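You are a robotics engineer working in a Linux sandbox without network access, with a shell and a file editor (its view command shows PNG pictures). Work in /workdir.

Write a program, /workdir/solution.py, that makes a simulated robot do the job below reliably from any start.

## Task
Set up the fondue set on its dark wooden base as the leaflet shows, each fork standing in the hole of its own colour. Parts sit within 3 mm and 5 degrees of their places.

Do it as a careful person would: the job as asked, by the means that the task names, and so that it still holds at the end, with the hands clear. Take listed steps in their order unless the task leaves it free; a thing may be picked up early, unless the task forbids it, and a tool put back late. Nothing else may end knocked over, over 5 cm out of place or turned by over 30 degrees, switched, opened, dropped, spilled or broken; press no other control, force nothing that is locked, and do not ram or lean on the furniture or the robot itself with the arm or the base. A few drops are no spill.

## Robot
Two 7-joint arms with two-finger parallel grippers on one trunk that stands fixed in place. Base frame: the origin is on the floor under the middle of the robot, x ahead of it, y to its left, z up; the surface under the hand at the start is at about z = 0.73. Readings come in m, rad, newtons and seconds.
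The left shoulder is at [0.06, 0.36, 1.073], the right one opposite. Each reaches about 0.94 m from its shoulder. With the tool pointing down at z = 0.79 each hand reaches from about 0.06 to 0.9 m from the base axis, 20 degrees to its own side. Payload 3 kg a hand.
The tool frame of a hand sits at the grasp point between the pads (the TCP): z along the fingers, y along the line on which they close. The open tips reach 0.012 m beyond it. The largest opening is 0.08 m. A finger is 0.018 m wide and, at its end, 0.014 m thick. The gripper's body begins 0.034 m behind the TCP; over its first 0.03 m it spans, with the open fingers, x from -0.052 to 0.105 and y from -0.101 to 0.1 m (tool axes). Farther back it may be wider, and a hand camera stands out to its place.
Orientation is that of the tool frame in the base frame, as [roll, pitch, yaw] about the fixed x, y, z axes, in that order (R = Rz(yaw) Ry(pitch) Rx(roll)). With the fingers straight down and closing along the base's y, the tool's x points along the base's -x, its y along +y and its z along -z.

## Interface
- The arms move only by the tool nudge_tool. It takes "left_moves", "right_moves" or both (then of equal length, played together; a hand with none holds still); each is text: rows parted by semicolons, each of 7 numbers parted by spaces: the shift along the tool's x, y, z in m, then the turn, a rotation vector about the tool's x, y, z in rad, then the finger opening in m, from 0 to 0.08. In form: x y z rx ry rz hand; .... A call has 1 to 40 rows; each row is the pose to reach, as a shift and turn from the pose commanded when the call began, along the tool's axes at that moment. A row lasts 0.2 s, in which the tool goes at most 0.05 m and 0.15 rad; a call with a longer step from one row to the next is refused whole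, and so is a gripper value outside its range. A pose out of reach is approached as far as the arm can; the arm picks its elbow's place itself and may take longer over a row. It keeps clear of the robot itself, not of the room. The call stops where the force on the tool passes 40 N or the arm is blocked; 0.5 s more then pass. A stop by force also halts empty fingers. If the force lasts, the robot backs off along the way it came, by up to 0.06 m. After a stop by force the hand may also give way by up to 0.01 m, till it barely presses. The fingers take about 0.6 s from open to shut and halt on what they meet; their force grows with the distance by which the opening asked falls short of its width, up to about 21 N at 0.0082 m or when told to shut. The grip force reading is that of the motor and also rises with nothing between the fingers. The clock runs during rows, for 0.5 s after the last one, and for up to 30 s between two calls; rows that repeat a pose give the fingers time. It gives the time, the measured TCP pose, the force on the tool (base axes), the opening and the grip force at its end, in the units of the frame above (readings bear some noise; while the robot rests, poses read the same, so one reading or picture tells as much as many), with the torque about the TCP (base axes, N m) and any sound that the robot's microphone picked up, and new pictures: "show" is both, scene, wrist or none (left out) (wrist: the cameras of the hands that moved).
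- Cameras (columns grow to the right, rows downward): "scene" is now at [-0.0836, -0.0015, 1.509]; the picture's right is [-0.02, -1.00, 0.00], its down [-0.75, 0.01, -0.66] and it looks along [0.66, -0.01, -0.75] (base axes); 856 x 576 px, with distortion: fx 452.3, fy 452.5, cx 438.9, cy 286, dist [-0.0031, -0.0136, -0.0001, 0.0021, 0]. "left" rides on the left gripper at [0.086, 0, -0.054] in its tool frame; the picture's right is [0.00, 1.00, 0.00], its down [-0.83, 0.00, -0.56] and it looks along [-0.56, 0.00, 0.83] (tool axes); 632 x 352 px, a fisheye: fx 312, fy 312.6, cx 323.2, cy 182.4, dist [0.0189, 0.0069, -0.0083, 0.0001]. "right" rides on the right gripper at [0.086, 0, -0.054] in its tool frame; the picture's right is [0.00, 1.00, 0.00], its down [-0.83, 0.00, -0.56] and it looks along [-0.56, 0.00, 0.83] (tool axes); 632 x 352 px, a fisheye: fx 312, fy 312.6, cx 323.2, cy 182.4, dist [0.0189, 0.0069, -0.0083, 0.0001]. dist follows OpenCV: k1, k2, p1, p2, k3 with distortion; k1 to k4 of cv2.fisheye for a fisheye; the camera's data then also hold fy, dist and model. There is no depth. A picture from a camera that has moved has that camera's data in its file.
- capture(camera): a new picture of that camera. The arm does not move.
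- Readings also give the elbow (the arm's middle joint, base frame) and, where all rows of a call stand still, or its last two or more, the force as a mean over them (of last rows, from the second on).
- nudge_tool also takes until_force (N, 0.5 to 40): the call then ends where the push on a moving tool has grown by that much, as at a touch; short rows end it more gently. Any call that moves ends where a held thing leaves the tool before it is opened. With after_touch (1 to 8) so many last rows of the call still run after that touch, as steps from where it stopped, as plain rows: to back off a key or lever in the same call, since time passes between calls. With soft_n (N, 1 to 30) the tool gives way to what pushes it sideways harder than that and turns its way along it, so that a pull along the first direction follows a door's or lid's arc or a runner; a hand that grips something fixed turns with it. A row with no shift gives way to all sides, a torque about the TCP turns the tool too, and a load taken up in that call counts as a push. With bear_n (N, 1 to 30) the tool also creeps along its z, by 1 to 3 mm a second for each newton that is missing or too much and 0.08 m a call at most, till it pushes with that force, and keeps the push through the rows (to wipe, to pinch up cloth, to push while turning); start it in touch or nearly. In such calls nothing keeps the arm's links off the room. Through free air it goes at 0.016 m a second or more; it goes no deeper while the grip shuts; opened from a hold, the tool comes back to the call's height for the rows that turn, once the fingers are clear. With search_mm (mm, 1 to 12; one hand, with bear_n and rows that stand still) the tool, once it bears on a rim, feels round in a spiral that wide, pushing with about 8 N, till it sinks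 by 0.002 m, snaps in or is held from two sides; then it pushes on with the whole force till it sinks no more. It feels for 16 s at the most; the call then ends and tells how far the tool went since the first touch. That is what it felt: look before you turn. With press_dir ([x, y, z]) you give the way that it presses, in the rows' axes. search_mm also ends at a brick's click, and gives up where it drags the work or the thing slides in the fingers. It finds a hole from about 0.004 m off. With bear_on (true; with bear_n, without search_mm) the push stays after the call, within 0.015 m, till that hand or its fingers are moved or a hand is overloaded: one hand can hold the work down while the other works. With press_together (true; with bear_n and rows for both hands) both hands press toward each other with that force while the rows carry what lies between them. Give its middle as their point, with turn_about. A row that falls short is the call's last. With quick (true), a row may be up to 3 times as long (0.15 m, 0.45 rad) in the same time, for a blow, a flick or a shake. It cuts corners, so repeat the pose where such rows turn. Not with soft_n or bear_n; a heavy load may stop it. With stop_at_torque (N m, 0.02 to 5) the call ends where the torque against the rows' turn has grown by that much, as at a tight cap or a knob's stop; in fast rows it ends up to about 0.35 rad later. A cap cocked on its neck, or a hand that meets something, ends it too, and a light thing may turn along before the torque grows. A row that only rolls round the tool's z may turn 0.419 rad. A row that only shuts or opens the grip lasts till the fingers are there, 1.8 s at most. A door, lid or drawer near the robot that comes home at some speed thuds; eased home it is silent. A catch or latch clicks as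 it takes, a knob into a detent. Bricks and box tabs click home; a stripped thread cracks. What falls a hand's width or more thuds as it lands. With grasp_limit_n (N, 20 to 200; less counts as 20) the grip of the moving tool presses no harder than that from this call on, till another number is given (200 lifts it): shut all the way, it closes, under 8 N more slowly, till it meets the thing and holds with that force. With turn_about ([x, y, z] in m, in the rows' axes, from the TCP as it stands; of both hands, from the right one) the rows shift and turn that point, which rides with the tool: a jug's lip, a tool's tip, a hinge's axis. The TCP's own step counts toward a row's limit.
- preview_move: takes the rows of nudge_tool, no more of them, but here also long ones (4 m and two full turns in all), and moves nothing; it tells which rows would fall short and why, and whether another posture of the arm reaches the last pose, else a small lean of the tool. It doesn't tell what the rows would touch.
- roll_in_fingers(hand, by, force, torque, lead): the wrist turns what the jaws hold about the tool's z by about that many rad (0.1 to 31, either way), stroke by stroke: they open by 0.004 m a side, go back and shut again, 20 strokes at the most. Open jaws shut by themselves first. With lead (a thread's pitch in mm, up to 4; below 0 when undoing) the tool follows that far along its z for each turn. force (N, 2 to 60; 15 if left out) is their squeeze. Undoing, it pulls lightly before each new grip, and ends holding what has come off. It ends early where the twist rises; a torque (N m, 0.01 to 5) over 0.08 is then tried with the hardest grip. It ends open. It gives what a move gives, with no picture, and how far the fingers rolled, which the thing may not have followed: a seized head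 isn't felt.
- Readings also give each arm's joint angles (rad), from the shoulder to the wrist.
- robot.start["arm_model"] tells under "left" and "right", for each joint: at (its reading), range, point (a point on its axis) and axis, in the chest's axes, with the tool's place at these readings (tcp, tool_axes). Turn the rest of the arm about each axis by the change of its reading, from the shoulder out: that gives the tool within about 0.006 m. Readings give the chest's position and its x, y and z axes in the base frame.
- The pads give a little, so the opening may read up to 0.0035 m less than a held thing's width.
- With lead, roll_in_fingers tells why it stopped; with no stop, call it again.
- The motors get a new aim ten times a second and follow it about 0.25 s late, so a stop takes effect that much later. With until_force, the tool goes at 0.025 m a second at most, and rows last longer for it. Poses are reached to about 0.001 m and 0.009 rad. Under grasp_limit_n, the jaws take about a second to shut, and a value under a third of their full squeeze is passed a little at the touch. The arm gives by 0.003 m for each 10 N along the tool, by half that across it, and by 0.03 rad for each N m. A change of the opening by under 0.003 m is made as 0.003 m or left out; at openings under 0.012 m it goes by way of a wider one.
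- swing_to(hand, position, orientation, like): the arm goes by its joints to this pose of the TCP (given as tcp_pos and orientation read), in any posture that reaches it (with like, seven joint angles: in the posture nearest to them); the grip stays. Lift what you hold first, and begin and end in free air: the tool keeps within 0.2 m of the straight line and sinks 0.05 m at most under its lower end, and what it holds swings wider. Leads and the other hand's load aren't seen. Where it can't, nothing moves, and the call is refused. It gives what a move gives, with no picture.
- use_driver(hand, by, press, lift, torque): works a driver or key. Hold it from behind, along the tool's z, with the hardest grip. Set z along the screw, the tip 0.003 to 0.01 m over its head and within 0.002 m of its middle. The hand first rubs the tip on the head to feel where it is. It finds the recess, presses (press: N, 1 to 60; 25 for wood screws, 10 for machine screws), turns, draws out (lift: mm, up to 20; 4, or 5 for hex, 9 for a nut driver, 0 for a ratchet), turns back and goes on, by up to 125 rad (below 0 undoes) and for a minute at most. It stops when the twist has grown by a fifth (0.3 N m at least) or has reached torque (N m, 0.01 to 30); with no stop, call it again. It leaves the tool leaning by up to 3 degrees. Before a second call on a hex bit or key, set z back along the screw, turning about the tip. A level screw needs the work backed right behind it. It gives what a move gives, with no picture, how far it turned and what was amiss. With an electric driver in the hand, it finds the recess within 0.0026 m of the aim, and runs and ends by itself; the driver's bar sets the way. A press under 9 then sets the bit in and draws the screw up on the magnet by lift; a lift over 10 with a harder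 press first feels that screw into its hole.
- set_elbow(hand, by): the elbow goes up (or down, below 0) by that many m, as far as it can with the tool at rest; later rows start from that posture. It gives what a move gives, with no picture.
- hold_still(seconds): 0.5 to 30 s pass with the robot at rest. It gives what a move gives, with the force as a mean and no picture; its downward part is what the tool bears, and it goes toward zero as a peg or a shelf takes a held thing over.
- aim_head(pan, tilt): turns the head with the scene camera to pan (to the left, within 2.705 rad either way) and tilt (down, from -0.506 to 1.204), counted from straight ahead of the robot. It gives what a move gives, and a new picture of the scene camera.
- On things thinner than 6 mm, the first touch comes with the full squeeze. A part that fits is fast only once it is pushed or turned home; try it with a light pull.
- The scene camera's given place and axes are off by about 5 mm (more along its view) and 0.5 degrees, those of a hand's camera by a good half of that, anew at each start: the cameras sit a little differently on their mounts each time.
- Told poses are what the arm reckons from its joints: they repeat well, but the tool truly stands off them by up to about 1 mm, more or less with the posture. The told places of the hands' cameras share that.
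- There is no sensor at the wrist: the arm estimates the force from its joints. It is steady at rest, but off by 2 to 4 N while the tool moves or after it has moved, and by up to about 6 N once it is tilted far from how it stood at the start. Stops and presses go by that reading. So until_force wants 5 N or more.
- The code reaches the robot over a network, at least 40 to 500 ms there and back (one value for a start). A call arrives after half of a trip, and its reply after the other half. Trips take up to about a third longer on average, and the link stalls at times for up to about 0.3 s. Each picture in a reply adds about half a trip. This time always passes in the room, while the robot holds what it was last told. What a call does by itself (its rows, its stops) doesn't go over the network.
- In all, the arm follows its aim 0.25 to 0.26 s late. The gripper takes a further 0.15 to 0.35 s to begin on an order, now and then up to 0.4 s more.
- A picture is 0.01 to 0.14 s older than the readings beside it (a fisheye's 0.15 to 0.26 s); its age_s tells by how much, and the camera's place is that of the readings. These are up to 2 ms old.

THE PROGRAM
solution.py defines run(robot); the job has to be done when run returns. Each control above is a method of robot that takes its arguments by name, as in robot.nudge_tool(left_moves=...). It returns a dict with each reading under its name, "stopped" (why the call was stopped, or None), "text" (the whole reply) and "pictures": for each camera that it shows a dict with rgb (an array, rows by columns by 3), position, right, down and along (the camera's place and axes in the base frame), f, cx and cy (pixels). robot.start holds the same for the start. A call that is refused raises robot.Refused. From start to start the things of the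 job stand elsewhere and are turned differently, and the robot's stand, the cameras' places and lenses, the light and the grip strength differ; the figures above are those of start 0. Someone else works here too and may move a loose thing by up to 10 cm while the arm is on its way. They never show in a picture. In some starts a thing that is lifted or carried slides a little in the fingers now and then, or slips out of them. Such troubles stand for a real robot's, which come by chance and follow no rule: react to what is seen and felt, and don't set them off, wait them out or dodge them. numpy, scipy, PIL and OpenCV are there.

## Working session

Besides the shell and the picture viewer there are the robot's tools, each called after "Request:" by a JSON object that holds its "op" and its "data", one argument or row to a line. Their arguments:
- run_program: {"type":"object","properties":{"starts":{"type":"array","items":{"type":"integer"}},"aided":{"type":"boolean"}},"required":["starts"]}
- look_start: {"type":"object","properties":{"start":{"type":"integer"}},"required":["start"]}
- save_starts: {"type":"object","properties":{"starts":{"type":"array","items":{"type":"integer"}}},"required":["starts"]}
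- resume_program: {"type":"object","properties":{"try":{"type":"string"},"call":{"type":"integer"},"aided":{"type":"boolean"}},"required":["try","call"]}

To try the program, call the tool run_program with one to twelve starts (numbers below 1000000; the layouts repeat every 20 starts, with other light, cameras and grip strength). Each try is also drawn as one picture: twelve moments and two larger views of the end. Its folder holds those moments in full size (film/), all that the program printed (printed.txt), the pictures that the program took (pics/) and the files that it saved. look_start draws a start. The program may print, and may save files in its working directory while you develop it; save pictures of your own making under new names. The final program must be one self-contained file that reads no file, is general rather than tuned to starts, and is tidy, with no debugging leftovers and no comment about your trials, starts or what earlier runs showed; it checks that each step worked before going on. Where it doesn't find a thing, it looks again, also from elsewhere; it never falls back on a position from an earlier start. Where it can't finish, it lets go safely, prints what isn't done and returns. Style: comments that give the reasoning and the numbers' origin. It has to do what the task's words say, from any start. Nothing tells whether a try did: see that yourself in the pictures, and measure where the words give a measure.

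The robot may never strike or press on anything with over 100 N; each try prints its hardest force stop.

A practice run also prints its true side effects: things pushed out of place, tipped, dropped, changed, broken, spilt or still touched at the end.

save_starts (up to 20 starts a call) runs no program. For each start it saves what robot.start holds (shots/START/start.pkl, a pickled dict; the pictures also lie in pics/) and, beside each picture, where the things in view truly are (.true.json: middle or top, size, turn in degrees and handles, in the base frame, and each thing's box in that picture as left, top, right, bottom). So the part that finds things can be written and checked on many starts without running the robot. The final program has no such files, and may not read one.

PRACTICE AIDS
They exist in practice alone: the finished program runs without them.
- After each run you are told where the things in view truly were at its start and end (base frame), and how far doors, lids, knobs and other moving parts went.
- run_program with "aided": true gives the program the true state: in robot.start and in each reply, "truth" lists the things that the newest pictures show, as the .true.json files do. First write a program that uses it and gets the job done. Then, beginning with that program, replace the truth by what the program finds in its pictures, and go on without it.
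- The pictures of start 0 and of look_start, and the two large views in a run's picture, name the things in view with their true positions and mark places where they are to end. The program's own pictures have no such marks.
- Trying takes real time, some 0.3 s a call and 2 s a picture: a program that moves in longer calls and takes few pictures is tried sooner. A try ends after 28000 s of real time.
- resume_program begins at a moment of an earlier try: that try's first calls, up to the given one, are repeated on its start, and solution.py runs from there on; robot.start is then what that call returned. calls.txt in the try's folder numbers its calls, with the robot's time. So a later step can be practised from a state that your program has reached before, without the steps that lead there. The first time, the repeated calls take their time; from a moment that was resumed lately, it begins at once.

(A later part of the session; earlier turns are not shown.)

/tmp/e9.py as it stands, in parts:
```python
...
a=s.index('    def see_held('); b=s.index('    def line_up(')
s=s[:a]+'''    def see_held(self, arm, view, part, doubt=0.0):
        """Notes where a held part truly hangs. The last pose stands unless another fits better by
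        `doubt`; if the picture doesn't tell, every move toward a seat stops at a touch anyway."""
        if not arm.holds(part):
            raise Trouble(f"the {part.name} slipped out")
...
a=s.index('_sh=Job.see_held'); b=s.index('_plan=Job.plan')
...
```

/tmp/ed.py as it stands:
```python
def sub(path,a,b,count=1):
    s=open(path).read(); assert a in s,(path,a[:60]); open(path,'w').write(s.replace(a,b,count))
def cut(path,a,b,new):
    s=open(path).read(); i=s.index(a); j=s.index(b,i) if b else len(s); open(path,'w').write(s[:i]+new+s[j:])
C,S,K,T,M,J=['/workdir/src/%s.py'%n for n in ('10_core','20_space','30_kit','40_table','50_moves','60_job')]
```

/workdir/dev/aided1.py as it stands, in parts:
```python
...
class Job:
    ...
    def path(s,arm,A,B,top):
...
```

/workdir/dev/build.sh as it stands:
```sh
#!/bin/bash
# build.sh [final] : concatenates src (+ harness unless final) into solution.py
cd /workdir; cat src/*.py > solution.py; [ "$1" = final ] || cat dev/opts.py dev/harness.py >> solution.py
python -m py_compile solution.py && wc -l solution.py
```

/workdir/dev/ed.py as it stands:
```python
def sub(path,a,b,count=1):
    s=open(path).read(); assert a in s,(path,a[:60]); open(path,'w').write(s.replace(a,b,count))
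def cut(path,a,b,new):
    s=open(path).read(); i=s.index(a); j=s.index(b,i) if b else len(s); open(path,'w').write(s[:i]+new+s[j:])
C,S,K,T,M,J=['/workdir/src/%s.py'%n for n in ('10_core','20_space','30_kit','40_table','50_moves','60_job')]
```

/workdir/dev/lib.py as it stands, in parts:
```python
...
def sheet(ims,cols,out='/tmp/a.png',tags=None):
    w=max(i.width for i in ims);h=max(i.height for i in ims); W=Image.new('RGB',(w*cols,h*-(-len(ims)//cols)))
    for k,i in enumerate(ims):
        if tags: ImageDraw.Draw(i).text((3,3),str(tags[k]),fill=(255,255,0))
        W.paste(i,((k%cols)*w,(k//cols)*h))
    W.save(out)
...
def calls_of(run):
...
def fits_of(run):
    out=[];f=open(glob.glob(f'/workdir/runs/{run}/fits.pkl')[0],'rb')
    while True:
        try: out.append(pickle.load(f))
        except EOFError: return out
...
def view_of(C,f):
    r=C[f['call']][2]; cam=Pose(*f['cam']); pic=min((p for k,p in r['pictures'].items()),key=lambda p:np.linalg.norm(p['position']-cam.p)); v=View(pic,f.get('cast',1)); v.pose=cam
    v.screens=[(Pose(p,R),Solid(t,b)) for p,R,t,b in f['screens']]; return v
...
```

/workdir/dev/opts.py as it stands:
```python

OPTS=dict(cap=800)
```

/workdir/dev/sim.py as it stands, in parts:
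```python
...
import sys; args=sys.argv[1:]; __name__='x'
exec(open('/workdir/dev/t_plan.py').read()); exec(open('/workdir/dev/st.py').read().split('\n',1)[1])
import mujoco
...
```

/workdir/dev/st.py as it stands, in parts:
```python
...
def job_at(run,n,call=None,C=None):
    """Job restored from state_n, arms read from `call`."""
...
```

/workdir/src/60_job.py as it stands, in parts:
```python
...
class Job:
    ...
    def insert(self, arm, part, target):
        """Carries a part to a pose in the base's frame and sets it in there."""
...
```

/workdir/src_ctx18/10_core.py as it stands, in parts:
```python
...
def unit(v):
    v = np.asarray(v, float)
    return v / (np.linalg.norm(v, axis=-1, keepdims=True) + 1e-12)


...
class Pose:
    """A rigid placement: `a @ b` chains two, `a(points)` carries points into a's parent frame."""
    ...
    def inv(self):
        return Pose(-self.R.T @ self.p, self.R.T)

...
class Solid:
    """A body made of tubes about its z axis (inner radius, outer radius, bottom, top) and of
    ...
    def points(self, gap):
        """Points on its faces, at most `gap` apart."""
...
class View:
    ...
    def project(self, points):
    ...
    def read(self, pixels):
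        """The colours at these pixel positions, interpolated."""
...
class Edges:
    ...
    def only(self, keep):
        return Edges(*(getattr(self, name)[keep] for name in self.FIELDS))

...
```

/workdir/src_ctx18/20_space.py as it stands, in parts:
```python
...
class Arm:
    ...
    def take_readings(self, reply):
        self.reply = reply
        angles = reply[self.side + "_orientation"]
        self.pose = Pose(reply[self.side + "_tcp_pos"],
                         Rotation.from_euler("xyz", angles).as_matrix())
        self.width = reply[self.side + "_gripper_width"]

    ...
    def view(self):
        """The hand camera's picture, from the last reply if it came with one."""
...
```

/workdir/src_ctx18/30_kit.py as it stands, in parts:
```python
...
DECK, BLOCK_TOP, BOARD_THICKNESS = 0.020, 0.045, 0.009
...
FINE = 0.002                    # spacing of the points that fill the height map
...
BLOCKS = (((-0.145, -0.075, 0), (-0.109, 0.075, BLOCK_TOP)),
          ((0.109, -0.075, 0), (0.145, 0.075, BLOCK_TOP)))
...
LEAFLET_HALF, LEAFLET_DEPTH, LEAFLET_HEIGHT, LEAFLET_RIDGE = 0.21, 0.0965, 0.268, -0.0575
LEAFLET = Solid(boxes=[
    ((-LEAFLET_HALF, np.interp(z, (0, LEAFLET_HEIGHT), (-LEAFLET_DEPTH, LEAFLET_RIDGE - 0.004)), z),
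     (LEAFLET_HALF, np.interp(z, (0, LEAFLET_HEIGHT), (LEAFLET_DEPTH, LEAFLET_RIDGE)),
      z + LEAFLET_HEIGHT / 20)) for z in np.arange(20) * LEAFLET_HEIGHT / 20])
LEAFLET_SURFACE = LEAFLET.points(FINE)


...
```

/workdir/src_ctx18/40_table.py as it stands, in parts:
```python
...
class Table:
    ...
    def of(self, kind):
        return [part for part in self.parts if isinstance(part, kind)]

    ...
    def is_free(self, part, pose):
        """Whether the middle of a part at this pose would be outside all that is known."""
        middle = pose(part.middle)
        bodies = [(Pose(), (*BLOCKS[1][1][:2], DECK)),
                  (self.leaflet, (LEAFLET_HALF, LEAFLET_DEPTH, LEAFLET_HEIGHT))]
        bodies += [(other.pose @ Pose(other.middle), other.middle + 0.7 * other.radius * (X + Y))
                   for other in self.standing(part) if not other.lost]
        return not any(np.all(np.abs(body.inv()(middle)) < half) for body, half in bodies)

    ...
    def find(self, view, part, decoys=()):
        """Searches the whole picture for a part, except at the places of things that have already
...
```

View /workdir/runs/044_start609/film.png

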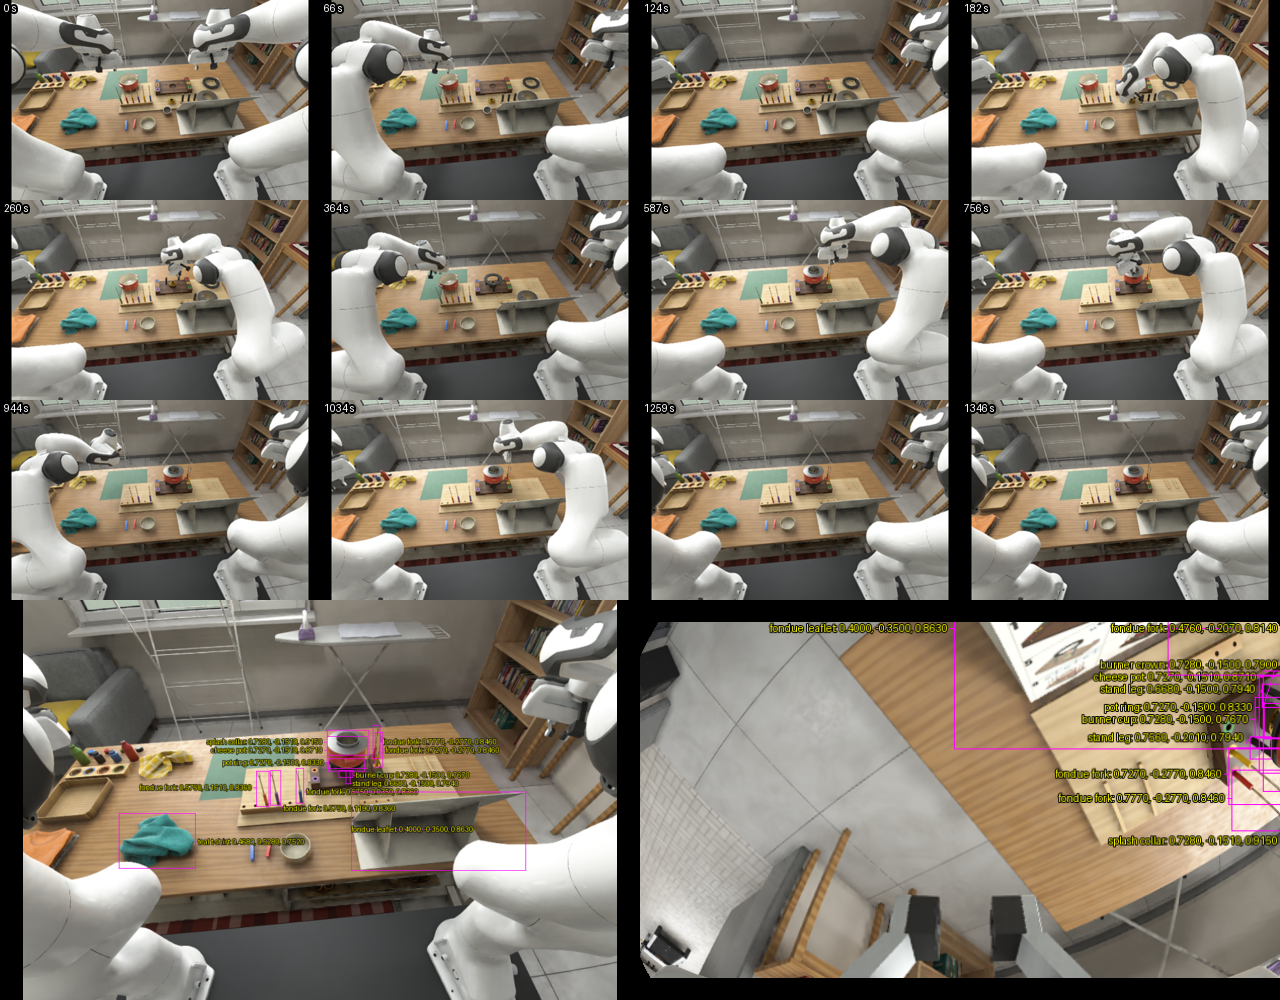

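```bash
cd /workdir; grep -E "^   #(17[4-9]|18[0-9]|19[0-9]|20[0-9]|21[0-4]) " runs/044_start609/log.txt | cut -c1-130; cat dev/pics.py | head -20; python3 - <<'EOF'
import sys; sys.path.insert(0,'dev')
from lib import *
C=calls_of('044_start609')
for n in (178,182,186,189,192):
    r=C[n][2]
    print(n,list(r.get('pictures',{})),[ (t['name'],t['centre'],t['tilt'],t['yaw']) for t in r.get('truth',[]) if 'fork' in t['name'] and t['tilt']>5])
EOF
```

```text
   #174 t678 R rows 11 {'show': 'wrist'} -> p [612.9 203.7 977.9] F [-1.1 -0.2  0.8] w 8.4 e23/-2 
   #175 t684 R rows 28 {'show': 'wrist'} -> p [ 580.5 -237.   985.9] F [-2.3  0.2  0.7] w 0.0 TOUCH e4/0 clock: 684.2 | left_tcp_p
   #176 t686 R rows 3 {} -> p [ 580.4 -236.9  985.6] F [-2.2  0.2  0.6] w 17.9 e4/0 
   #177 t689 R rows 10 {'show': 'wrist'} -> p [ 580.6 -237.3 1056.1] F [-1.   0.2  0.5] w 17.9 e5/0 
   #178 t698 R rows 17 {} -> p [ 420.3 -620.8 1119.7] F [-1.2  1.   1.1] w 17.9 e11/0 
   #179 capture {'camera': 'scene'}
   #180 t705 R rows 19 {'show': 'wrist'} -> p [ 646.6 -298.  1039.9] F [-0.7 -0.6 -0.5] w 17.9 e19/0 
   #181 t708 R rows 9 {'show': 'wrist'} -> p [ 499.6 -261.6 1028.7] F [-0.6 -0.3  1.6] w 17.9 e44/-3 
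   #182 t717 R rows 16 {} -> p [ 419.4 -620.2 1119.4] F [-0.3 -0.1 -0.5] w 17.9 e11/0 
   #183 capture {'camera': 'scene'}
   #184 t736 R rows 21 {} -> p [ 692.9 -399.8  926.4] F [ 0.2 -0.9  1.3] w 17.9 e49/-5 
   #185 t738 R rows 4 {'show': 'wrist'} -> p [ 717.5 -380.7  900.5] F [-0.7 -1.   1.8] w 17.9 e56/-7 
   #186 t750 R rows 23 {'show': 'wrist'} -> p [ 604.7 -231.1 1045.8] F [-1.1 -0.9 -0.7] w 17.9 e18/-1 
   #187 t756 R rows 9 {'show': 'wrist'} -> p [ 646.7 -130.6  948.9] F [ 0.  -1.7 -0.7] w 17.9 e31/-3 
   #188 t765 R rows 22 {'show': 'wrist'} -> p [ 645.7 -417.4  948.3] F [0.7 0.6 1.3] w 17.9 e0/0 
   #189 t773 R rows 15 {} -> p [ 420.2 -621.3 1119.6] F [-0.1  0.5  0.4] w 17.9 e25/-1 
   #190 t780 L rows 30 {'show': 'wrist'} -> p [413.1 -22.2 904.1] F [-1.4 -1.3 -0.7] w 30.0 e21/0 
   #191 t789 L rows 28 {} -> p [ 420.7  620.2 1120.7] F [-0.1 -0.7  0.6] w 30.0 e1/0 
   #192 t794 R rows 21 {} -> p [ 751.3 -283.8 1025. ] F [-2.1 -0.8 -0.9] w 17.9 e4/0 
   #193 t798 R rows 11 {'show': 'wrist'} -> p [ 851.5 -141.9  945.6] F [-2.5  0.6  0.2] w 17.9 e14/-1 
   #194 t809 R rows 21 {} -> p [ 801.5 -368.2  934.8] F [-1.1 -0.6 -1.4] w 17.9 e15/0 
   #195 t811 R rows 5 {'show': 'wrist'} -> p [ 794.8 -400.7  932.9] F [-0.3  0.3 -0.1] w 17.9 e22/-1 
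   #196 t819 R rows 20 {} -> p [ 418.6 -620.5 1119.6] F [-0.9 -0.6 -0.1] w 17.9 e59/-4 
   #197 swing_to {'hand': 'right', 'position': [0.4186, -0.6205, 1.1196], 'orientation': [3.14, 0.002, 2.545], 'like': [-0.6, -0.4
   #198 t828 L rows 29 {'show': 'wrist'} -> p [629.7  75.7 945.1] F [-0.5  0.5 -0.3] w 30.0 e67/-12 
   #199 t840 L rows 16 {'show': 'wrist'} -> p [399.9  85.1 946.2] F [0.  1.3 0.2] w 30.0 e35/-1 
   #200 t856 L rows 23 {} -> p [ 421.8  619.6 1120. ] F [-0.6 -2.3 -1. ] w 30.0 e3/0 
   #201 t860 R rows 14 {'show': 'wrist'} -> p [ 639.5 -671.   949.2] F [ 1.1 -1.2  0.6] w 17.9 e3/0 
   #202 t867 R rows 12 {} -> p [ 418.9 -621.5 1119.7] F [-1.5  0.  -0.6] w 17.9 e2/0 
   #203 t873 L rows 22 {} -> p [774.  253.6 995.5] F [ 1.2  1.1 -1.1] w 30.0 e31/-2 
   #204 t876 L rows 10 {'show': 'wrist'} -> p [855.1  92.1 947.7] F [-0.4 -0.7 -2.8] w 30.0 e33/-6 
   #205 t892 L rows 22 {} -> p [ 538.2  475.2 1073.4] F [ 0.8 -0.6 -0.7] w 30.0 e7/0 
   #206 t894 L rows 8 {} -> p [ 418.3  620.3 1116.1] F [ 0.  -1.3 -0.3] w 30.0 e1/0 
   #207 t897 R rows 10 {'show': 'wrist'} -> p [ 394.8 -664.7  949. ] F [ 0.  -0.3  0.8] w 17.9 e5/0 
   #208 t905 R rows 21 {} -> p [ 754.4 -639.6  949.6] F [-1.7  0.4 -0.1] w 17.9 e30/-2 
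   #209 t907 R rows 8 {'show': 'wrist'} -> p [ 857.2 -631.9  949.6] F [-2.   0.4 -1. ] w 17.9 e25/-3 
   #210 t914 R rows 21 {} -> p [ 488.8 -623.5 1096.6] F [ 0.1  1.3 -0.4] w 17.9 e4/0 
   #211 t916 R rows 4 {} -> p [ 418.6 -620.7 1119. ] F [-1.8  1.5  0.2] w 17.9 e12/0 
   #212 t920 L rows 18 {'show': 'wrist'} -> p [654.2 364.3 945.8] F [-0.6 -0.9  0.9] w 30.0 e31/-1 
   #213 t933 L rows 12 {'show': 'wrist'} -> p [408.  353.6 946.9] F [-0.5  0.7  1.7] w 30.0 e9/0 
   #214 t944 L rows 22 {'show': 'wrist'} -> p [864.5 332.5 949.3] F [ 1.3 -0.6 -0.6] w 30.0 e39/-6 
# pics.py RUN "[calls]" [width] [cols] : the pictures of these calls -> /tmp/a.png
import sys; exec(open('/workdir/dev/lib.py').read())
a=sys.argv; C=None; ims=[];tags=[]; w=int(a[3]) if len(a)>3 else 500
for run,calls in zip(a[1].split(','),eval(a[2]) if ',' in a[1] else [eval(a[2])]):
  C=calls_of(run)
  for c in calls:
    while not C[c][2]['pictures']: c+=1
    k,p=list(C[c][2]['pictures'].items())[0]; im=Image.fromarray(p['rgb']); im=im.rotate(180) if k!='scene' else im
    ims.append(im.resize((w,w*im.height//im.width),Image.LANCZOS)); tags.append('%s #%d'%(run[-3:],c))
sheet(ims,int(a[4]) if len(a)>4 else 3,tags=tags)
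178 [] [('fondue fork', [0.476, -0.207, 0.814], 41, 100.0)]
182 [] [('fondue fork', [0.476, -0.207, 0.814], 41, 100.0)]
186 ['right'] [('fondue fork', [0.476, -0.207, 0.814], 41, 100.0)]
189 [] [('fondue fork', [0.476, -0.207, 0.814], 41, 100.0)]
192 [] [('fondue fork', [0.476, -0.207, 0.814], 41, 100.0)]
```

```bash
cd /workdir; timeout 200 python3 dev/pics.py 044_start609 "[177,181,186,187,188,190]" 500 3
```

```text
(no output)
```

View /tmp/a.png

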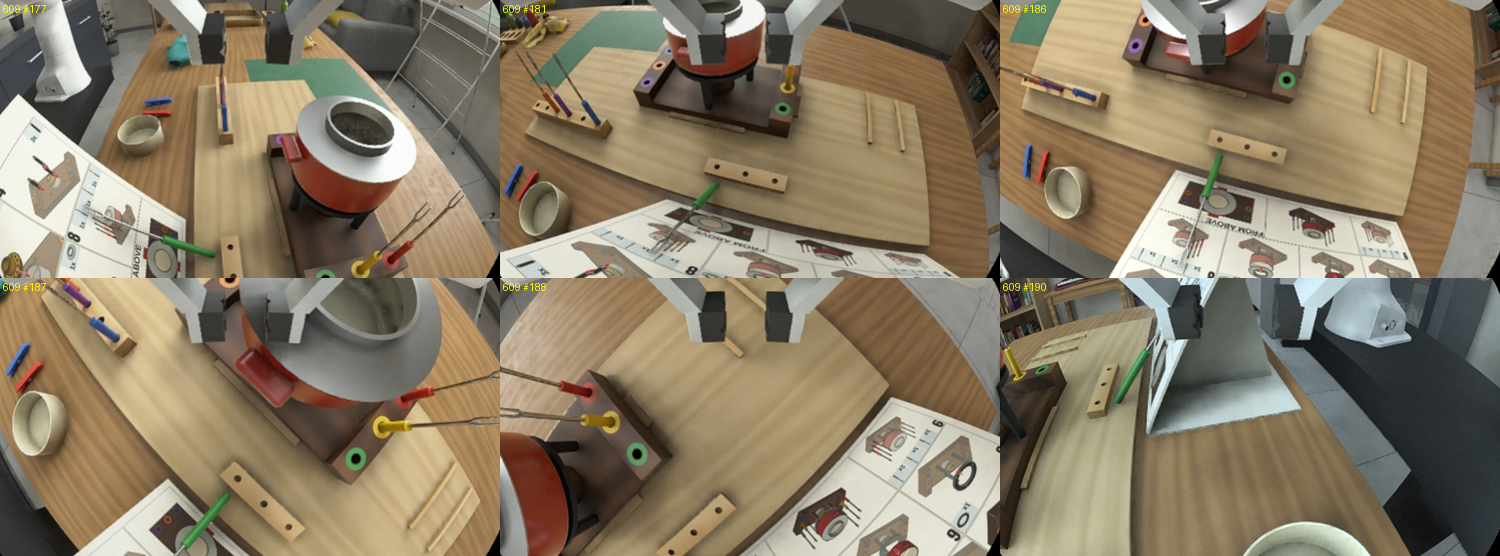

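```bash
cd /workdir; cat dev/st.py | cut -c1-220; grep -n "def view_of" -A8 dev/lib.py | cut -c1-220; cat > /tmp/e.py <<'EOF'
import sys; sys.path.insert(0,'dev')
from ed import *
sub(K,'''LEAFLET = Solid(boxes=[
    ((-LEAFLET_HALF, np.interp(z, (0, LEAFLET_HEIGHT), (-LEAFLET_DEPTH, LEAFLET_RIDGE - 0.004)), z),
     (LEAFLET_HALF, np.interp(z, (0, LEAFLET_HEIGHT), (LEAFLET_DEPTH, LEAFLET_RIDGE)),
      z + LEAFLET_HEIGHT / 20)) for z in np.arange(20) * LEAFLET_HEIGHT / 20])
LEAFLET_SURFACE = LEAFLET.points(FINE)
''','''

def leaflet_span(z):
    """The y of the leaflet's back and of its face at a height."""
    return [np.interp(z, (0, LEAFLET_HEIGHT), ends)
            for ends in ((-LEAFLET_DEPTH, LEAFLET_RIDGE - 0.004), (LEAFLET_DEPTH, LEAFLET_RIDGE))]


LEAFLET = Solid(boxes=[
    np.column_stack([(-LEAFLET_HALF, LEAFLET_HALF), leaflet_span(z), (z, z + LEAFLET_HEIGHT / 20)])
    for z in np.arange(20) * LEAFLET_HEIGHT / 20])
LEAFLET_SURFACE = LEAFLET.points(FINE)
''')
sub(T,'''        bodies = [(Pose(), (*BLOCKS[1][1][:2], DECK)),
                  (self.leaflet, (LEAFLET_HALF, LEAFLET_DEPTH, LEAFLET_HEIGHT))]
''','''        # A fork may lean on the leaflet, whose place is known to a few mm only.
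        back, face = leaflet_span(middle[2] + BOARD_THICKNESS + 0.01)
        bodies = [(Pose(), (*BLOCKS[1][1][:2], DECK)),
                  (self.leaflet @ Pose((back + face) / 2 * Y), (LEAFLET_HALF, (face - back) / 2, np.inf))]
''')
EOF
cat > /tmp/t.py <<'EOF'
exec(open('/workdir/dev/st.py').read())
import time
run='044_start609'; C=calls_of(run)
for call in (177,181,186,187,190):
    j=job_at(run,180,call)
    j=j[0] if isinstance(j,tuple) else j
    T=j.table; f=[p for p in T.of(Fork) if p.lost][0]
    side=list(C[call][2]['pictures'])[0]; arm=[a for a in j.arms if a.side==side][0]; arm.take_readings(C[call][2]); v=arm.view()
    t=time.time(); ok=T.find(v,f); p=T.base@f.pose
    print(call,ok,np.round(p(f.middle),3),np.degrees(p.tilt).round(0),np.round(p.axis,2),round(time.time()-t))
EOF
timeout 250 python3 /tmp/t.py; python3 /tmp/e.py; dev/build.sh;  timeout 250 python3 /tmp/t.py
```

```text
exec(open('/workdir/dev/lib.py').read())
def _zp(p): return None if p is None else Pose(*p)
def job_at(run,n,call=None,C=None):
    """Job restored from state_n, arms read from `call`."""
    C=C or calls_of(run); s=Job(FakeRobot(C[0][2]))
    d=pickle.load(open(f'/workdir/runs/{run}/state_%03d.pkl'%n,'rb')); T=s.table=Table(_zp(d['base']),Pose()); T.leaflet=_zp(d['leaflet']); T.clutter=d['clutter']; s.head_error=_zp(d['head'])
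    k=call or n; s.head_cast,s.arms[0].cast,s.arms[1].cast=d.get('casts',np.ones((3,3)))
    while 'left_tcp_pos' not in C[k][2]: k-=1
    for a,(m,o) in zip(s.arms,d['arms']): a.mount_error=_zp(m); a.opening=o; a.take_readings(C[k][2])
    T.parts=[globals()[q['kind']](_zp(q['pose'])) for q in d['parts']]
    for p,q in zip(T.parts,d['parts']): p.seat=_zp(q['seat']); p.tint=q['tint']; p.allowed=q['allowed']; p.lost=q['lost']; p.fallen=q['fallen']; p.askew=q.get('askew',False); p.rests_on=[T.parts[i] for i in q['rests']]
    s.steps=[T.parts[i] for i in d['steps']]
    return s,C
def draw_map(T,H,paths=(),out='/tmp/a.png',rods=()):
    h=H.heights[120:400,180:620]; im=cv2.applyColorMap(np.clip((h-.72)/.3*255,0,255).astype(np.uint8),cv2.COLORMAP_VIRIDIS); im=cv2.resize(im,None,fx=2,fy=2,interpolation=cv2.INTER_NEAREST)
    px=lambda p:np.int32(np.column_stack([(p[:,1]+1)/.0025-180,p[:,0]/.0025-120])*2)
    for p,c in zip(paths,[(0,0,255),(255,255,255),(0,255,255),(255,0,255),(0,128,255),(255,255,0)]*9): cv2.polylines(im,[px(np.array(p))],False,c,1,cv2.LINE_AA)
    for p in rods: cv2.polylines(im,[px(np.array(p))],False,(0,0,255),2,cv2.LINE_AA); cv2.circle(im,tuple(map(int,px(np.array(p))[0])),4,(255,255,255),-1)
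    im=im[::-1,::-1]
    if out: cv2.imwrite(out,im)
    return im
75:def view_of(C,f):
76-    r=C[f['call']][2]; cam=Pose(*f['cam']); pic=min((p for k,p in r['pictures'].items()),key=lambda p:np.linalg.norm(p['position']-cam.p)); v=View(pic,f.get('cast',1)); v.pose=cam
77-    v.screens=[(Pose(p,R),Solid(t,b)) for p,R,t,b in f['screens']]; return v
78-KINDS={k.name:k for k in NAMES.values()}
79-def part_of(f):
80-    k=type(KINDS[f['name']])()
81-    if f.get('tint') is not None: k.tint=f['tint']
82-    k.askew=f.get('askew',False); k.lost=f.get('lost',False); k.pose=None if f.get('held') else Pose(); k.gripped=Pose(R=f.get('gR'))
83-    return k
177 False [ 0.581 -0.24   0.835] 0.0 [-0.  0.  1.] 7
181 False [ 0.581 -0.24   0.835] 0.0 [-0.  0.  1.] 5
186 False [ 0.581 -0.24   0.835] 0.0 [-0.  0.  1.] 3
187 False [ 0.581 -0.24   0.835] 0.0 [-0.  0.  1.] 4
190 False [ 0.581 -0.24   0.835] 0.0 [-0.  0.  1.] 3
2835 solution.py
177 True [ 0.478 -0.207  0.816] 39.0 [-0.63 -0.02  0.77] 6
181 True [ 0.476 -0.209  0.817] 40.0 [-0.65 -0.    0.76] 7
186 True [ 0.477 -0.208  0.816] 40.0 [-0.64 -0.    0.77] 7
187 False [ 0.581 -0.24   0.835] 0.0 [-0.  0.  1.] 7
190 False [ 0.581 -0.24   0.835] 0.0 [-0.  0.  1.] 3
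```

```bash
cd /workdir; printf "\nOPTS=dict(cap=400,state='/workdir/runs/044_start609/state_180.pkl')\n" > dev/opts.py; dev/build.sh; grep -v "fit.*base" runs/044_start615/log.txt | grep -E "^(CARRY|HAND_OVER|fork:|   =>|   GRASP|STAND|TAKE|DRAW|REVIEW)" | tail -52 | cut -c1-150; python3 - <<'EOF'
import sys; sys.path.insert(0,'dev')
from lib import *
C=calls_of('044_start615')
last={}
for n,c in enumerate(C):
    for t in c[2].get('truth',[]):
        if t['name']=='fondue base':
            k=(tuple(t['centre']),t['yaw'])
            if k!=last.get('b'): print(n,k); last['b']=k
EOF
```

```text
2835 solution.py
   GRASP pot left score 1.00 merit 1.19 lean 0 grip [44. 58. 66.] target [-0. -0. 93.]
   => pot off [-0.2  0.  -0.7] tilt 1.1 yaw -0.5 misfit 0.25
CARRY collar
   GRASP collar right score 1.00 merit 1.19 lean 7 grip [  0. -41.  24.] target [ -0.  -0. 164.]
   => collar off [-0.3 -0.5  0.2] tilt 0.1 yaw -97.5 misfit 0.2
CARRY fork
   GRASP fork left score 0.67 merit 0.51 lean 23 grip [  0.  -0. 175.] target [-127.   50.   10.]
   => fork off [ -0.  100.5   0.1] tilt 0.2 yaw -180.0 misfit 33.49
CARRY fork
   GRASP fork right score 1.00 merit 1.25 lean 0 grip [  0.   0. 175.] target [-127.  -50.   10.]
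   => fork off [ 0.3  0.1 -0. ] tilt 0.2 yaw -180.0 misfit 0.11
CARRY fork
   GRASP fork right score 0.62 merit 0.80 lean 0 grip [  0.   0. 175.] target [-127.   -0.   10.]
   => fork off [ 0. -0. -0.] tilt 0.6 yaw 0.0 misfit 0.12
CARRY fork
   GRASP fork left score 1.00 merit 0.88 lean 30 grip [  0.  -0. 175.] target [-127.   50.   10.]
fork: the fork has slid too far in the fingers to be carried
REVIEW 
CARRY fork
   GRASP fork left score 0.89 merit 0.76 lean 30 grip [  0.   0. 175.] target [-127.   50.   10.]
   => fork off [0. 0. 0.] tilt 0.0 yaw -180.0 misfit inf
CARRY fork
   => fork off [-0.3 -0.1 -0.1] tilt 1.1 yaw 180.0 misfit 0.22
CARRY fork
   GRASP fork left score 1.00 merit 1.17 lean 7 grip [  0.   0. 175.] target [127. -50.  10.]
   => fork off [0.7 0.  0. ] tilt 0.1 yaw -0.0 misfit 0.22
CARRY fork
   GRASP fork left score 0.67 merit 0.86 lean 0 grip [ -0.   0. 175.] target [127.  -0.  10.]
fork: stopped in row 11 (left hand): the held thing left the tool; the commanded pose is now the measured one
REVIEW 
CARRY fork
   GRASP fork left score 1.00 merit -0.33 lean 6 grip [  0.   0. 175.] target [127. -50.  10.]
fork: the left arm has no way there within its reach
REVIEW 
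CARRY fork
   GRASP fork left score 1.00 merit 0.32 lean 11 HANDOVER grip [ 1. 10. 55.] target [129. 202. 251.]
HAND_OVER 
   GRASP fork right score 0.80 merit 0.37 lean 39 grip [ -0.   0. 175.] target [127.   0.  10.]
fork: the fingers closed on 0.0 mm, not on the fork
REVIEW 
CARRY fork
   GRASP fork left score 1.00 merit 0.32 lean 11 HANDOVER grip [ 6.  8. 40.] target [130. 202. 252.]
HAND_OVER 
   GRASP fork right score 0.82 merit 0.45 lean 33 grip [  0.  -0. 175.] target [127.  -0.  10.]
   => fork off [-0.5  0.1 -0. ] tilt 0.3 yaw -90.0 misfit 18.0
CARRY fork
   GRASP fork left score 1.00 merit 1.21 lean 1 grip [ -0.  -0. 175.] target [127.   0.  10.]
   => fork off [-1.1 -0.8  0. ] tilt 0.5 yaw 180.0 misfit 0.47
CARRY fork
   GRASP fork left score 1.00 merit 1.24 lean 1 grip [  0.  -0. 175.] target [127.  50.  10.]
   => fork off [-0.2 -0.2 -0. ] tilt 0.7 yaw -0.0 misfit 0.13
REVIEW 
6 ((0.727, -0.05, 0.761), 90.0)
92 ((0.726, -0.051, 0.761), 90.0)
105 ((0.726, -0.053, 0.761), 90.0)
106 ((0.724, -0.057, 0.761), 91.0)
119 ((0.724, -0.058, 0.761), 91.0)
```

Request:
{"op": "resume_program", "data": {
  "try": "044_start609",
  "call": 180,
  "aided": true
}}

```text
start 609: the program ran to its end; ended at 977 s after 74 calls; force stops 0; side effects: none; picture: runs/045_start609/film.png
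truly, at the start (base frame, m): burner cup middle [0.483, -0.076, 0.752], turned -36.0 degrees; burner crown middle [0.575, -0.12, 0.751], turned 90.0 degrees; stand leg middle [0.565, -0.2, 0.786], turned 90.0 degrees; stand leg middle [0.565, -0.245, 0.786], turned 90.0 degrees; stand leg middle [0.565, -0.29, 0.786], turned 90.0 degrees; pot ring middle [0.745, -0.48, 0.751], turned 90.0 degrees; cheese pot middle [0.786, 0.206, 0.779], turned -134.0 degrees; splash collar middle [0.587, -0.4, 0.751], turned 90.0 degrees; fondue fork middle [0.575, 0.203, 0.836], turned 90.0 degrees; fondue fork middle [0.575, 0.077, 0.836], turned 90.0 degrees; fondue fork middle [0.575, 0.245, 0.836], turned 90.0 degrees; fondue fork middle [0.575, 0.035, 0.836], turned 90.0 degrees; fondue fork middle [0.575, 0.161, 0.836], turned 90.0 degrees; fondue fork middle [0.575, 0.119, 0.836], turned 90.0 degrees; fondue leaflet middle [0.4, -0.35, 0.863], turned 90.0 degrees; peg middle [0.405, 0.205, 0.738], turned -175.0 degrees
truly, at the end (base frame, m): burner cup middle [0.728, -0.15, 0.767], turned 83.0 degrees; burner crown middle [0.728, -0.15, 0.79], turned 90.0 degrees; stand leg middle [0.757, -0.099, 0.794], turned 151.0 degrees; stand leg middle [0.756, -0.201, 0.794], turned 98.0 degrees; stand leg middle [0.668, -0.15, 0.794], turned 97.0 degrees; pot ring middle [0.727, -0.15, 0.833], turned -150.0 degrees; cheese pot middle [0.727, -0.151, 0.871], turned -90.0 degrees; splash collar middle [0.728, -0.151, 0.915], turned 115.0 degrees; fondue fork middle [0.777, -0.277, 0.846], turned 90.0 degrees; fondue fork middle [0.727, -0.277, 0.846], turned 90.0 degrees; fondue fork middle [0.677, -0.277, 0.846], turned 90.0 degrees; fondue fork middle [0.777, -0.023, 0.846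], turned 90.0 degrees; fondue fork middle [0.727, -0.023, 0.846], turned 90.0 degrees; fondue fork middle [0.677, -0.023, 0.846], turned 90.0 degrees; teal t-shirt middle [0.468, 0.528, 0.752], its own corners (two of the hem, then the upper outer ends) [[0.426, 0.548, 0.731], [0.461, 0.514, 0.752], [0.384, 0.595, 0.733], [0.436, 0.454, 0.731]], the middle of its top edge [0.568, 0.606, 0.734], 24% lying open; fondue leaflet middle [0.4, -0.35, 0.863], turned 90.0 degrees
 TROUBLES  misfits cu0.3 cr0.3 le0.3 le0.2 le0.2 ri0.2 po0.3 co0.3 fo0.2 fo0.0 fo0.2 fo0.1 fo0.2 fo0.3 []
```

```bash
cd /workdir; grep -v "fit.*base" runs/044_start615/log.txt | awk '/#326 /,/#346 /' | cut -c1-200; echo ...;  grep -v "fit.*base" runs/044_start615/log.txt | grep -E "fit.*fork.* p \[ ?77[0-9.]+ +6[0-9.]+" | cut -c1-190 | tail -8; tail -22 runs/044_start615/log.txt | cut -c1-190
```

```text
   #326 t1299 L rows 14 {'show': 'wrist'} -> p [702.3  89.4 988.9] F [-0.4  0.6 -0.1] w 0.0 TOUCH e18/0 clock: 1299.1 | left_tcp_pos: [0.7023, 0.0894, 0.9889] | left_orientation: [3.135, -0.012, -3.12
   #327 t1301 L rows 3 {} -> p [702.6  90.2 989. ] F [0.2 0.4 1. ] w 18.0 e18/0 
   #328 t1303 L rows 9 {'show': 'wrist'} -> p [ 702.1   89.9 1059. ] F [-0.2 -0.8 -1.1] w 18.0 e15/-1 
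      fit[222] fork sup 0.28 view 0.69 p [709.6  77.9 745.7] d [  8.6 -11.7   0.1] tilt 0.4 yaw 90.0 loose marks 0.13/32 NOSHOW | vs truth [-65.2   6.5  -3.3] tilt 3.0 yaw 99.0
   find fork False 4s
fork: stopped in row 11 (left hand): the held thing left the tool; the commanded pose is now the measured one
CHECK_BOARD 
   #329 t1314 L rows 25 {} -> p [ 420.4  620.3 1121. ] F [-0.5 -1.5  0. ] w 18.0 e39/-2 
   #330 capture {'camera': 'scene'}
REVIEW 
   #331 t1320 L rows 26 {'show': 'wrist'} -> p [ 700.5  112.2 1038.6] F [-0.5 -0.8  0.2] w 18.0 e14/0 
      fit[224] fork sup 0.65 view 0.73 p [771.2  70.3 749.3] d [ 1.   0.9 -0. ] tilt 1.4 yaw 90.6 marks 0.79/38 | vs truth [-3.3  0.6  0.2] tilt 3.0 yaw 99.0
      fit[226] fork sup 0.64 view 0.33 p [ 673.5 -185.5  749.3] d [ 0.5  0.1 -0. ] tilt 0.3 yaw -89.4 marks 0.68/31 NOSHOW | vs truth [-1.   0.6  0.3] tilt 0.0 yaw -89.0
   #332 t1327 L rows 24 {} -> p [ 420.5  620.1 1119.4] F [ 0.  -2.2  0.2] w 18.0 e37/-2 
   #333 t1332 R rows 21 {'show': 'wrist'} -> p [ 650.6 -225.2 1038.8] F [-0.2  0.8  0. ] w 18.0 e17/0 
      fit[228] fork sup 0.96 view 0.73 p [ 724.6 -185.2  749.5] d [-0.3  0.  -0. ] tilt 0.2 yaw 90.7 marks 0.95/38 | vs truth [-0.8 -0.3  0.5] tilt 0.0 yaw 91.0
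      fit[230] fork sup 0.94 view 0.63 p [ 773.9 -185.1  749.5] d [-1.  -0.5 -0.1] tilt 0.0 yaw -89.4 marks 0.86/29 | vs truth [-1.1 -1.1  0.5] tilt 0.0 yaw -89.0
      fit[232] fork sup 0.89 view 0.73 p [ 674.1 -187.1  749.6] d [-0.7 -1.2 -0.1] tilt 0.2 yaw -89.4 marks 0.96/38 | vs truth [-1.1 -1.1  0.6] tilt 0.0 yaw -89.0
CARRY fork
   plan fork left score 1.00 merit -0.49 lean 7 grip [ -0.   0. 175.] target [127. -50.  10.]
   #334 t1337 R rows 19 {} -> p [ 420.4 -622.  1118.5] F [-1.8  0.4  0.5] w 18.0 e6/0 
   #335 t1343 L rows 29 {'show': 'wrist'} -> p [771.   73.2 993.8] F [-1.4 -1.1  0.5] w 18.0 e15/0 
      fit[234] fork sup 0.71 view 0.74 p [770.4  68.4 749.8] d [ 0.1 -0.3  0.2] tilt 2.4 yaw 90.7 marks 0.86/48 | vs truth [-1.8 -0.6  0.7] tilt 3.0 yaw 99.0
   plan fork left score 1.00 merit -0.33 lean 6 grip [  0.   0. 175.] target [127. -50.  10.]
   GRASP fork left score 1.00 merit -0.33 lean 6 grip [  0.   0. 175.] target [127. -50.  10.]
   #336 t1348 L rows 20 {'until_force': 8} -> p [776.2  74.  924.7] F [-1.  -0.3  1.8] w 18.0 e15/0 
   #337 t1350 L rows 3 {} -> p [776.2  73.9 924.8] F [-0.8 -0.4  1.9] w 8.1 e15/-1 
   #338 t1353 L rows 11 {'show': 'wrist'} -> p [775.9  74.6 989.6] F [-0.4  0.3 -0.9] w 8.1 e14/0 
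      fit[235] fork sup 0.83 view 1.00 p [769.9  69.1 814.8] d [ 0.1 -0.1 -0. ] tilt 2.3 yaw 90.8 held tcp [ -0.1  -1.5 175.2] best 0.84 [0. 0. 0.] marks 0.88/52 | vs truth [-2.8 -0.9  0.8] tilt 2.0 y
INSERT fork
INSERT fork
   #339 t1359 L rows 40 {'until_force': 6} -> p [776.1  73.9 924.7] F [-1.5 -1.   1.4] w 8.1 TOUCH e15/-1 
   #340 t1361 L rows 3 {} -> p [776.1  73.9 924.7] F [-1.5 -0.9  1.2] w 18.3 e15/-1 
   #341 t1363 L rows 9 {'show': 'wrist'} -> p [776.2  74.4 994.4] F [-1.4  0.1  1. ] w 18.3 e13/0 
      fit[237] fork sup 0.59 view 0.71 p [769.8  68.2 749.5] d [-0.5 -0.7  0. ] tilt 0.2 yaw 90.7 marks 0.50/32 | vs truth [-2.3 -0.5  0.5] tilt 0.0 yaw 96.0
fork: the left arm has no way there within its reach
CHECK_BOARD 
   #342 t1370 L rows 27 {} -> p [ 418.8  619.2 1120.1] F [-0.3 -1.9 -0.7] w 18.3 e38/-2 
   #343 capture {'camera': 'scene'}
REVIEW 
   #344 t1376 R rows 21 {'show': 'wrist'} -> p [ 651.4 -226.9 1039.7] F [-1.  -1.4 -0.6] w 18.0 e18/0 
      fit[239] fork sup 0.93 view 0.73 p [ 725.3 -185.   750.1] d [ 0.3 -0.  -0. ] tilt 0.4 yaw 90.8 marks 0.93/38 | vs truth [-0.4  0.   1.1] tilt 0.0 yaw 91.0
      fit[241] fork sup 0.89 view 0.65 p [ 773.7 -185.   750.1] d [-1.2 -0.7 -0.1] tilt 0.1 yaw -89.3 marks 0.84/32 | vs truth [-1.5 -1.1  1.1] tilt 0.0 yaw -89.0
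      fit[243] fork sup 0.87 view 0.73 p [ 676.3 -185.2  750.3] d [ 1.4  0.5 -0. ] tilt 0.7 yaw -89.2 marks 0.89/38 | vs truth [0.3 0.2 1.3] tilt 0.0 yaw -89.0
CARRY fork
SEEK fork
   #345 t1381 R rows 13 {'show': 'wrist'} -> p [ 644.4   31.3 1030.2] F [-0.1 -0.2  0.1] w 18.0 e41/-4 
   find fork True 9s
      fit[244] fork sup 0.86 view 1.00 p [719.  181.2 743.5] d [0. 0. 0.] tilt 65.1 yaw 20.7 FOUND marks 0.92/32 | vs truth [-2.3 -0.3  3.3] tilt 67.0 yaw -159.0
CONFIRM fork
   #346 t1396 R rows 28 {} -> p [ 419.8 -620.5 1118.7] F [-0.9  0.4 -0.3] w 18.0 e13/0 
...
      fit[212] fork sup 0.86 view 1.00 p [772.5  68.  814.6] d [-0.4 -0.8  0. ] tilt 0.4 yaw 90.5 held tcp [  0.   -1.  174.6] best 0.85 [ 0.  -0.  -0.1] marks 0.82/52 | vs truth [-2.4 -1.3 
      fit[214] fork sup 0.81 view 1.00 p [770.3  69.1 793.2] d [ 0.  0. -0.] tilt 0.4 yaw 90.6 kept tcp [  0.   -1.  174.6] best 0.80 [0.4 0.  0. ] marks 0.80/52 | vs truth [-1.6 -1.2  0.2] 
      fit[216] fork sup 0.79 view 1.00 p [770.3  69.1 788.2] d [-0.  0. -0.] tilt 0.4 yaw 90.6 kept tcp [  0.   -1.  174.6] best 0.82 [ 0.9 -0.  -0. ] marks 0.86/52 | vs truth [-1.6 -1.2  0.
      fit[234] fork sup 0.71 view 0.74 p [770.4  68.4 749.8] d [ 0.1 -0.3  0.2] tilt 2.4 yaw 90.7 marks 0.86/48 | vs truth [-1.8 -0.6  0.7] tilt 3.0 yaw 99.0
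      fit[297] fork sup 0.61 view 0.73 p [671.1  67.8 749.2] d [ 1.1  0.4 -0. ] tilt 0.6 yaw 90.6 marks 0.69/44 | vs truth [-1.9 -1.8  0.2] tilt 0.0 yaw 91.0
   => fork off [-0.2 -0.2 -0. ] tilt 0.7 yaw -0.0 misfit 0.13
REVIEW 
   #424 t1666 L rows 5 {'show': 'wrist'} -> p [ 690.7   91.  1040.1] F [-0.6 -1.2 -0.1] w 18.0 e20/-1 
      fit[298] base sup 0.92 view 0.36 p [721.  -58.4 739. ] d [-0.3  0.7 -0.3] tilt 0.0 yaw 90.7 
      fit[299] fork sup 0.91 view 0.71 p [768.4  68.9 748.8] d [-1.1 -0.2 -0.1] tilt 0.2 yaw 90.6 marks 1.00/32 | vs truth [-4.   0.1 -0.2] tilt 0.0 yaw 97.0
      fit[300] base sup 0.92 view 0.37 p [721.  -58.4 738.9] d [ 0.1  0.  -0.1] tilt 0.0 yaw 90.7 
      fit[301] fork sup 0.72 view 0.72 p [670.9  68.3 748.9] d [1.4 0.4 0. ] tilt 0.2 yaw 90.7 marks 0.86/36 | vs truth [-1.3 -0.5 -0.1] tilt 0.0 yaw 91.0
      fit[302] base sup 0.93 view 0.37 p [721.1 -58.4 738.9] d [ 0. -0. -0.] tilt 0.0 yaw 90.7 
      fit[303] fork sup 0.74 view 0.71 p [720.5  68.  748.9] d [ 1.  -0.5  0.1] tilt 0.1 yaw -89.3 marks 0.76/38 | vs truth [-2.3 -1.  -0.1] tilt 0.0 yaw -90.0
      fit[304] base sup 0.93 view 0.38 p [721.1 -58.4 738.9] d [ 0. -0.  0.] tilt 0.0 yaw 90.7 
      fit[305] fork sup 0.94 view 0.59 p [ 672.3 -185.2  748.8] d [-0.4  0.8 -0.1] tilt 0.7 yaw -89.1 marks 0.99/34 | vs truth [-1.8  1.3 -0.2] tilt 0.0 yaw -89.0
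      fit[306] base sup 0.93 view 0.37 p [721.1 -58.4 738.9] d [ 0.  0. -0.] tilt 0.0 yaw 90.7 
      fit[307] collar sup 0.70 view 1.00 p [722.7 -60.  902.8] d [ 1.1 -1.3 -0.8] tilt 0.6 yaw -6.8 | vs truth [-1.2 -2.  -0.2] tilt 0.0 yaw 83.0
   #425 t1673 L rows 24 {} -> p [ 420.5  620.1 1119.3] F [ 0.2 -0.7  0.9] w 18.0 e33/-1 
   #426 t1678 R rows 21 {'show': 'wrist'} -> p [ 649.9 -225.5 1039.1] F [-0.5 -1.5 -0.2] w 18.3 e24/0 
      fit[308] base sup 0.90 view 0.29 p [723.5 -58.1 739.6] d [2.4 0.3 0.7] tilt 0.1 yaw 90.8 
      fit[309] fork sup 0.91 view 0.73 p [ 725.1 -184.9  749.7] d [-0.1  0.2 -0. ] tilt 0.3 yaw 90.9 marks 0.93/38 | vs truth [-0.4 -0.   0.7] tilt 0.0 yaw 91.0
      fit[310] base sup 0.92 view 0.34 p [723.8 -58.  739.7] d [0.3 0.1 0.1] tilt 0.0 yaw 90.7 
      fit[311] fork sup 0.94 view 0.63 p [ 774.2 -185.   749.6] d [-1.1 -0.6 -0.1] tilt 0.2 yaw -89.4 marks 0.83/30 | vs truth [-1.1 -1.1  0.6] tilt 0.0 yaw -89.0
   #427 t1683 R rows 19 {} -> p [ 421.3 -621.3 1120.5] F [-0.5 -1.5  0. ] w 18.3 e4/0 
END calls 427 real 2314 s cpu 416 s
```

```bash
cd /workdir; cat > /tmp/t.py <<'EOF'
exec(open('/workdir/dev/lib.py').read())
run='044_start615'; C=calls_of(run); F=fits_of(run)
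ims=[];tags=[]
ids=[i for i,f in enumerate(F) if f['name']=='fork' and not f['held'] and np.linalg.norm(f['cam'][0]-Pose(*f['pose'])((0,0,.185)))<.17 and Pose(*f['pose']).tilt<.1]
print(ids)
for i in [j for j in ids if j not in (234,237)][:8]+[234,237]:
    f=F[i]; v=view_of(C,f); p=Pose(*f['pose']); c=v.project(p((0,0,.18)))
    x,y=np.int32(c); im=Image.fromarray(v.rgb.astype(np.uint8)).crop((x-30,y-40,x+30,y+40)).resize((300,400),Image.LANCZOS).rotate(180)
    T=[u for u in C[f['call']][2]['truth'] if 'fork' in u['name']]; u=min(T,key=lambda u:np.linalg.norm(p((0,0,.097))-u['centre']))
    e=p.inv()(v.pose.p)-(0,0,.185)
    ims.append(im); tags.append('%d yaw %.0f d%.0f az%.0f el%.0f'%(i,u['yaw'],np.linalg.norm(e)*1e3,np.degrees(np.arctan2(e[1],e[0])),np.degrees(np.arcsin(unit(e)[2]))))
sheet(ims,5,tags=tags)
EOF
timeout 250 python3 /tmp/t.py
```

```text
[148, 149, 157, 158, 167, 168, 177, 178, 193, 204, 209, 210, 219, 220, 234, 237, 276, 278, 287, 288, 297]
```

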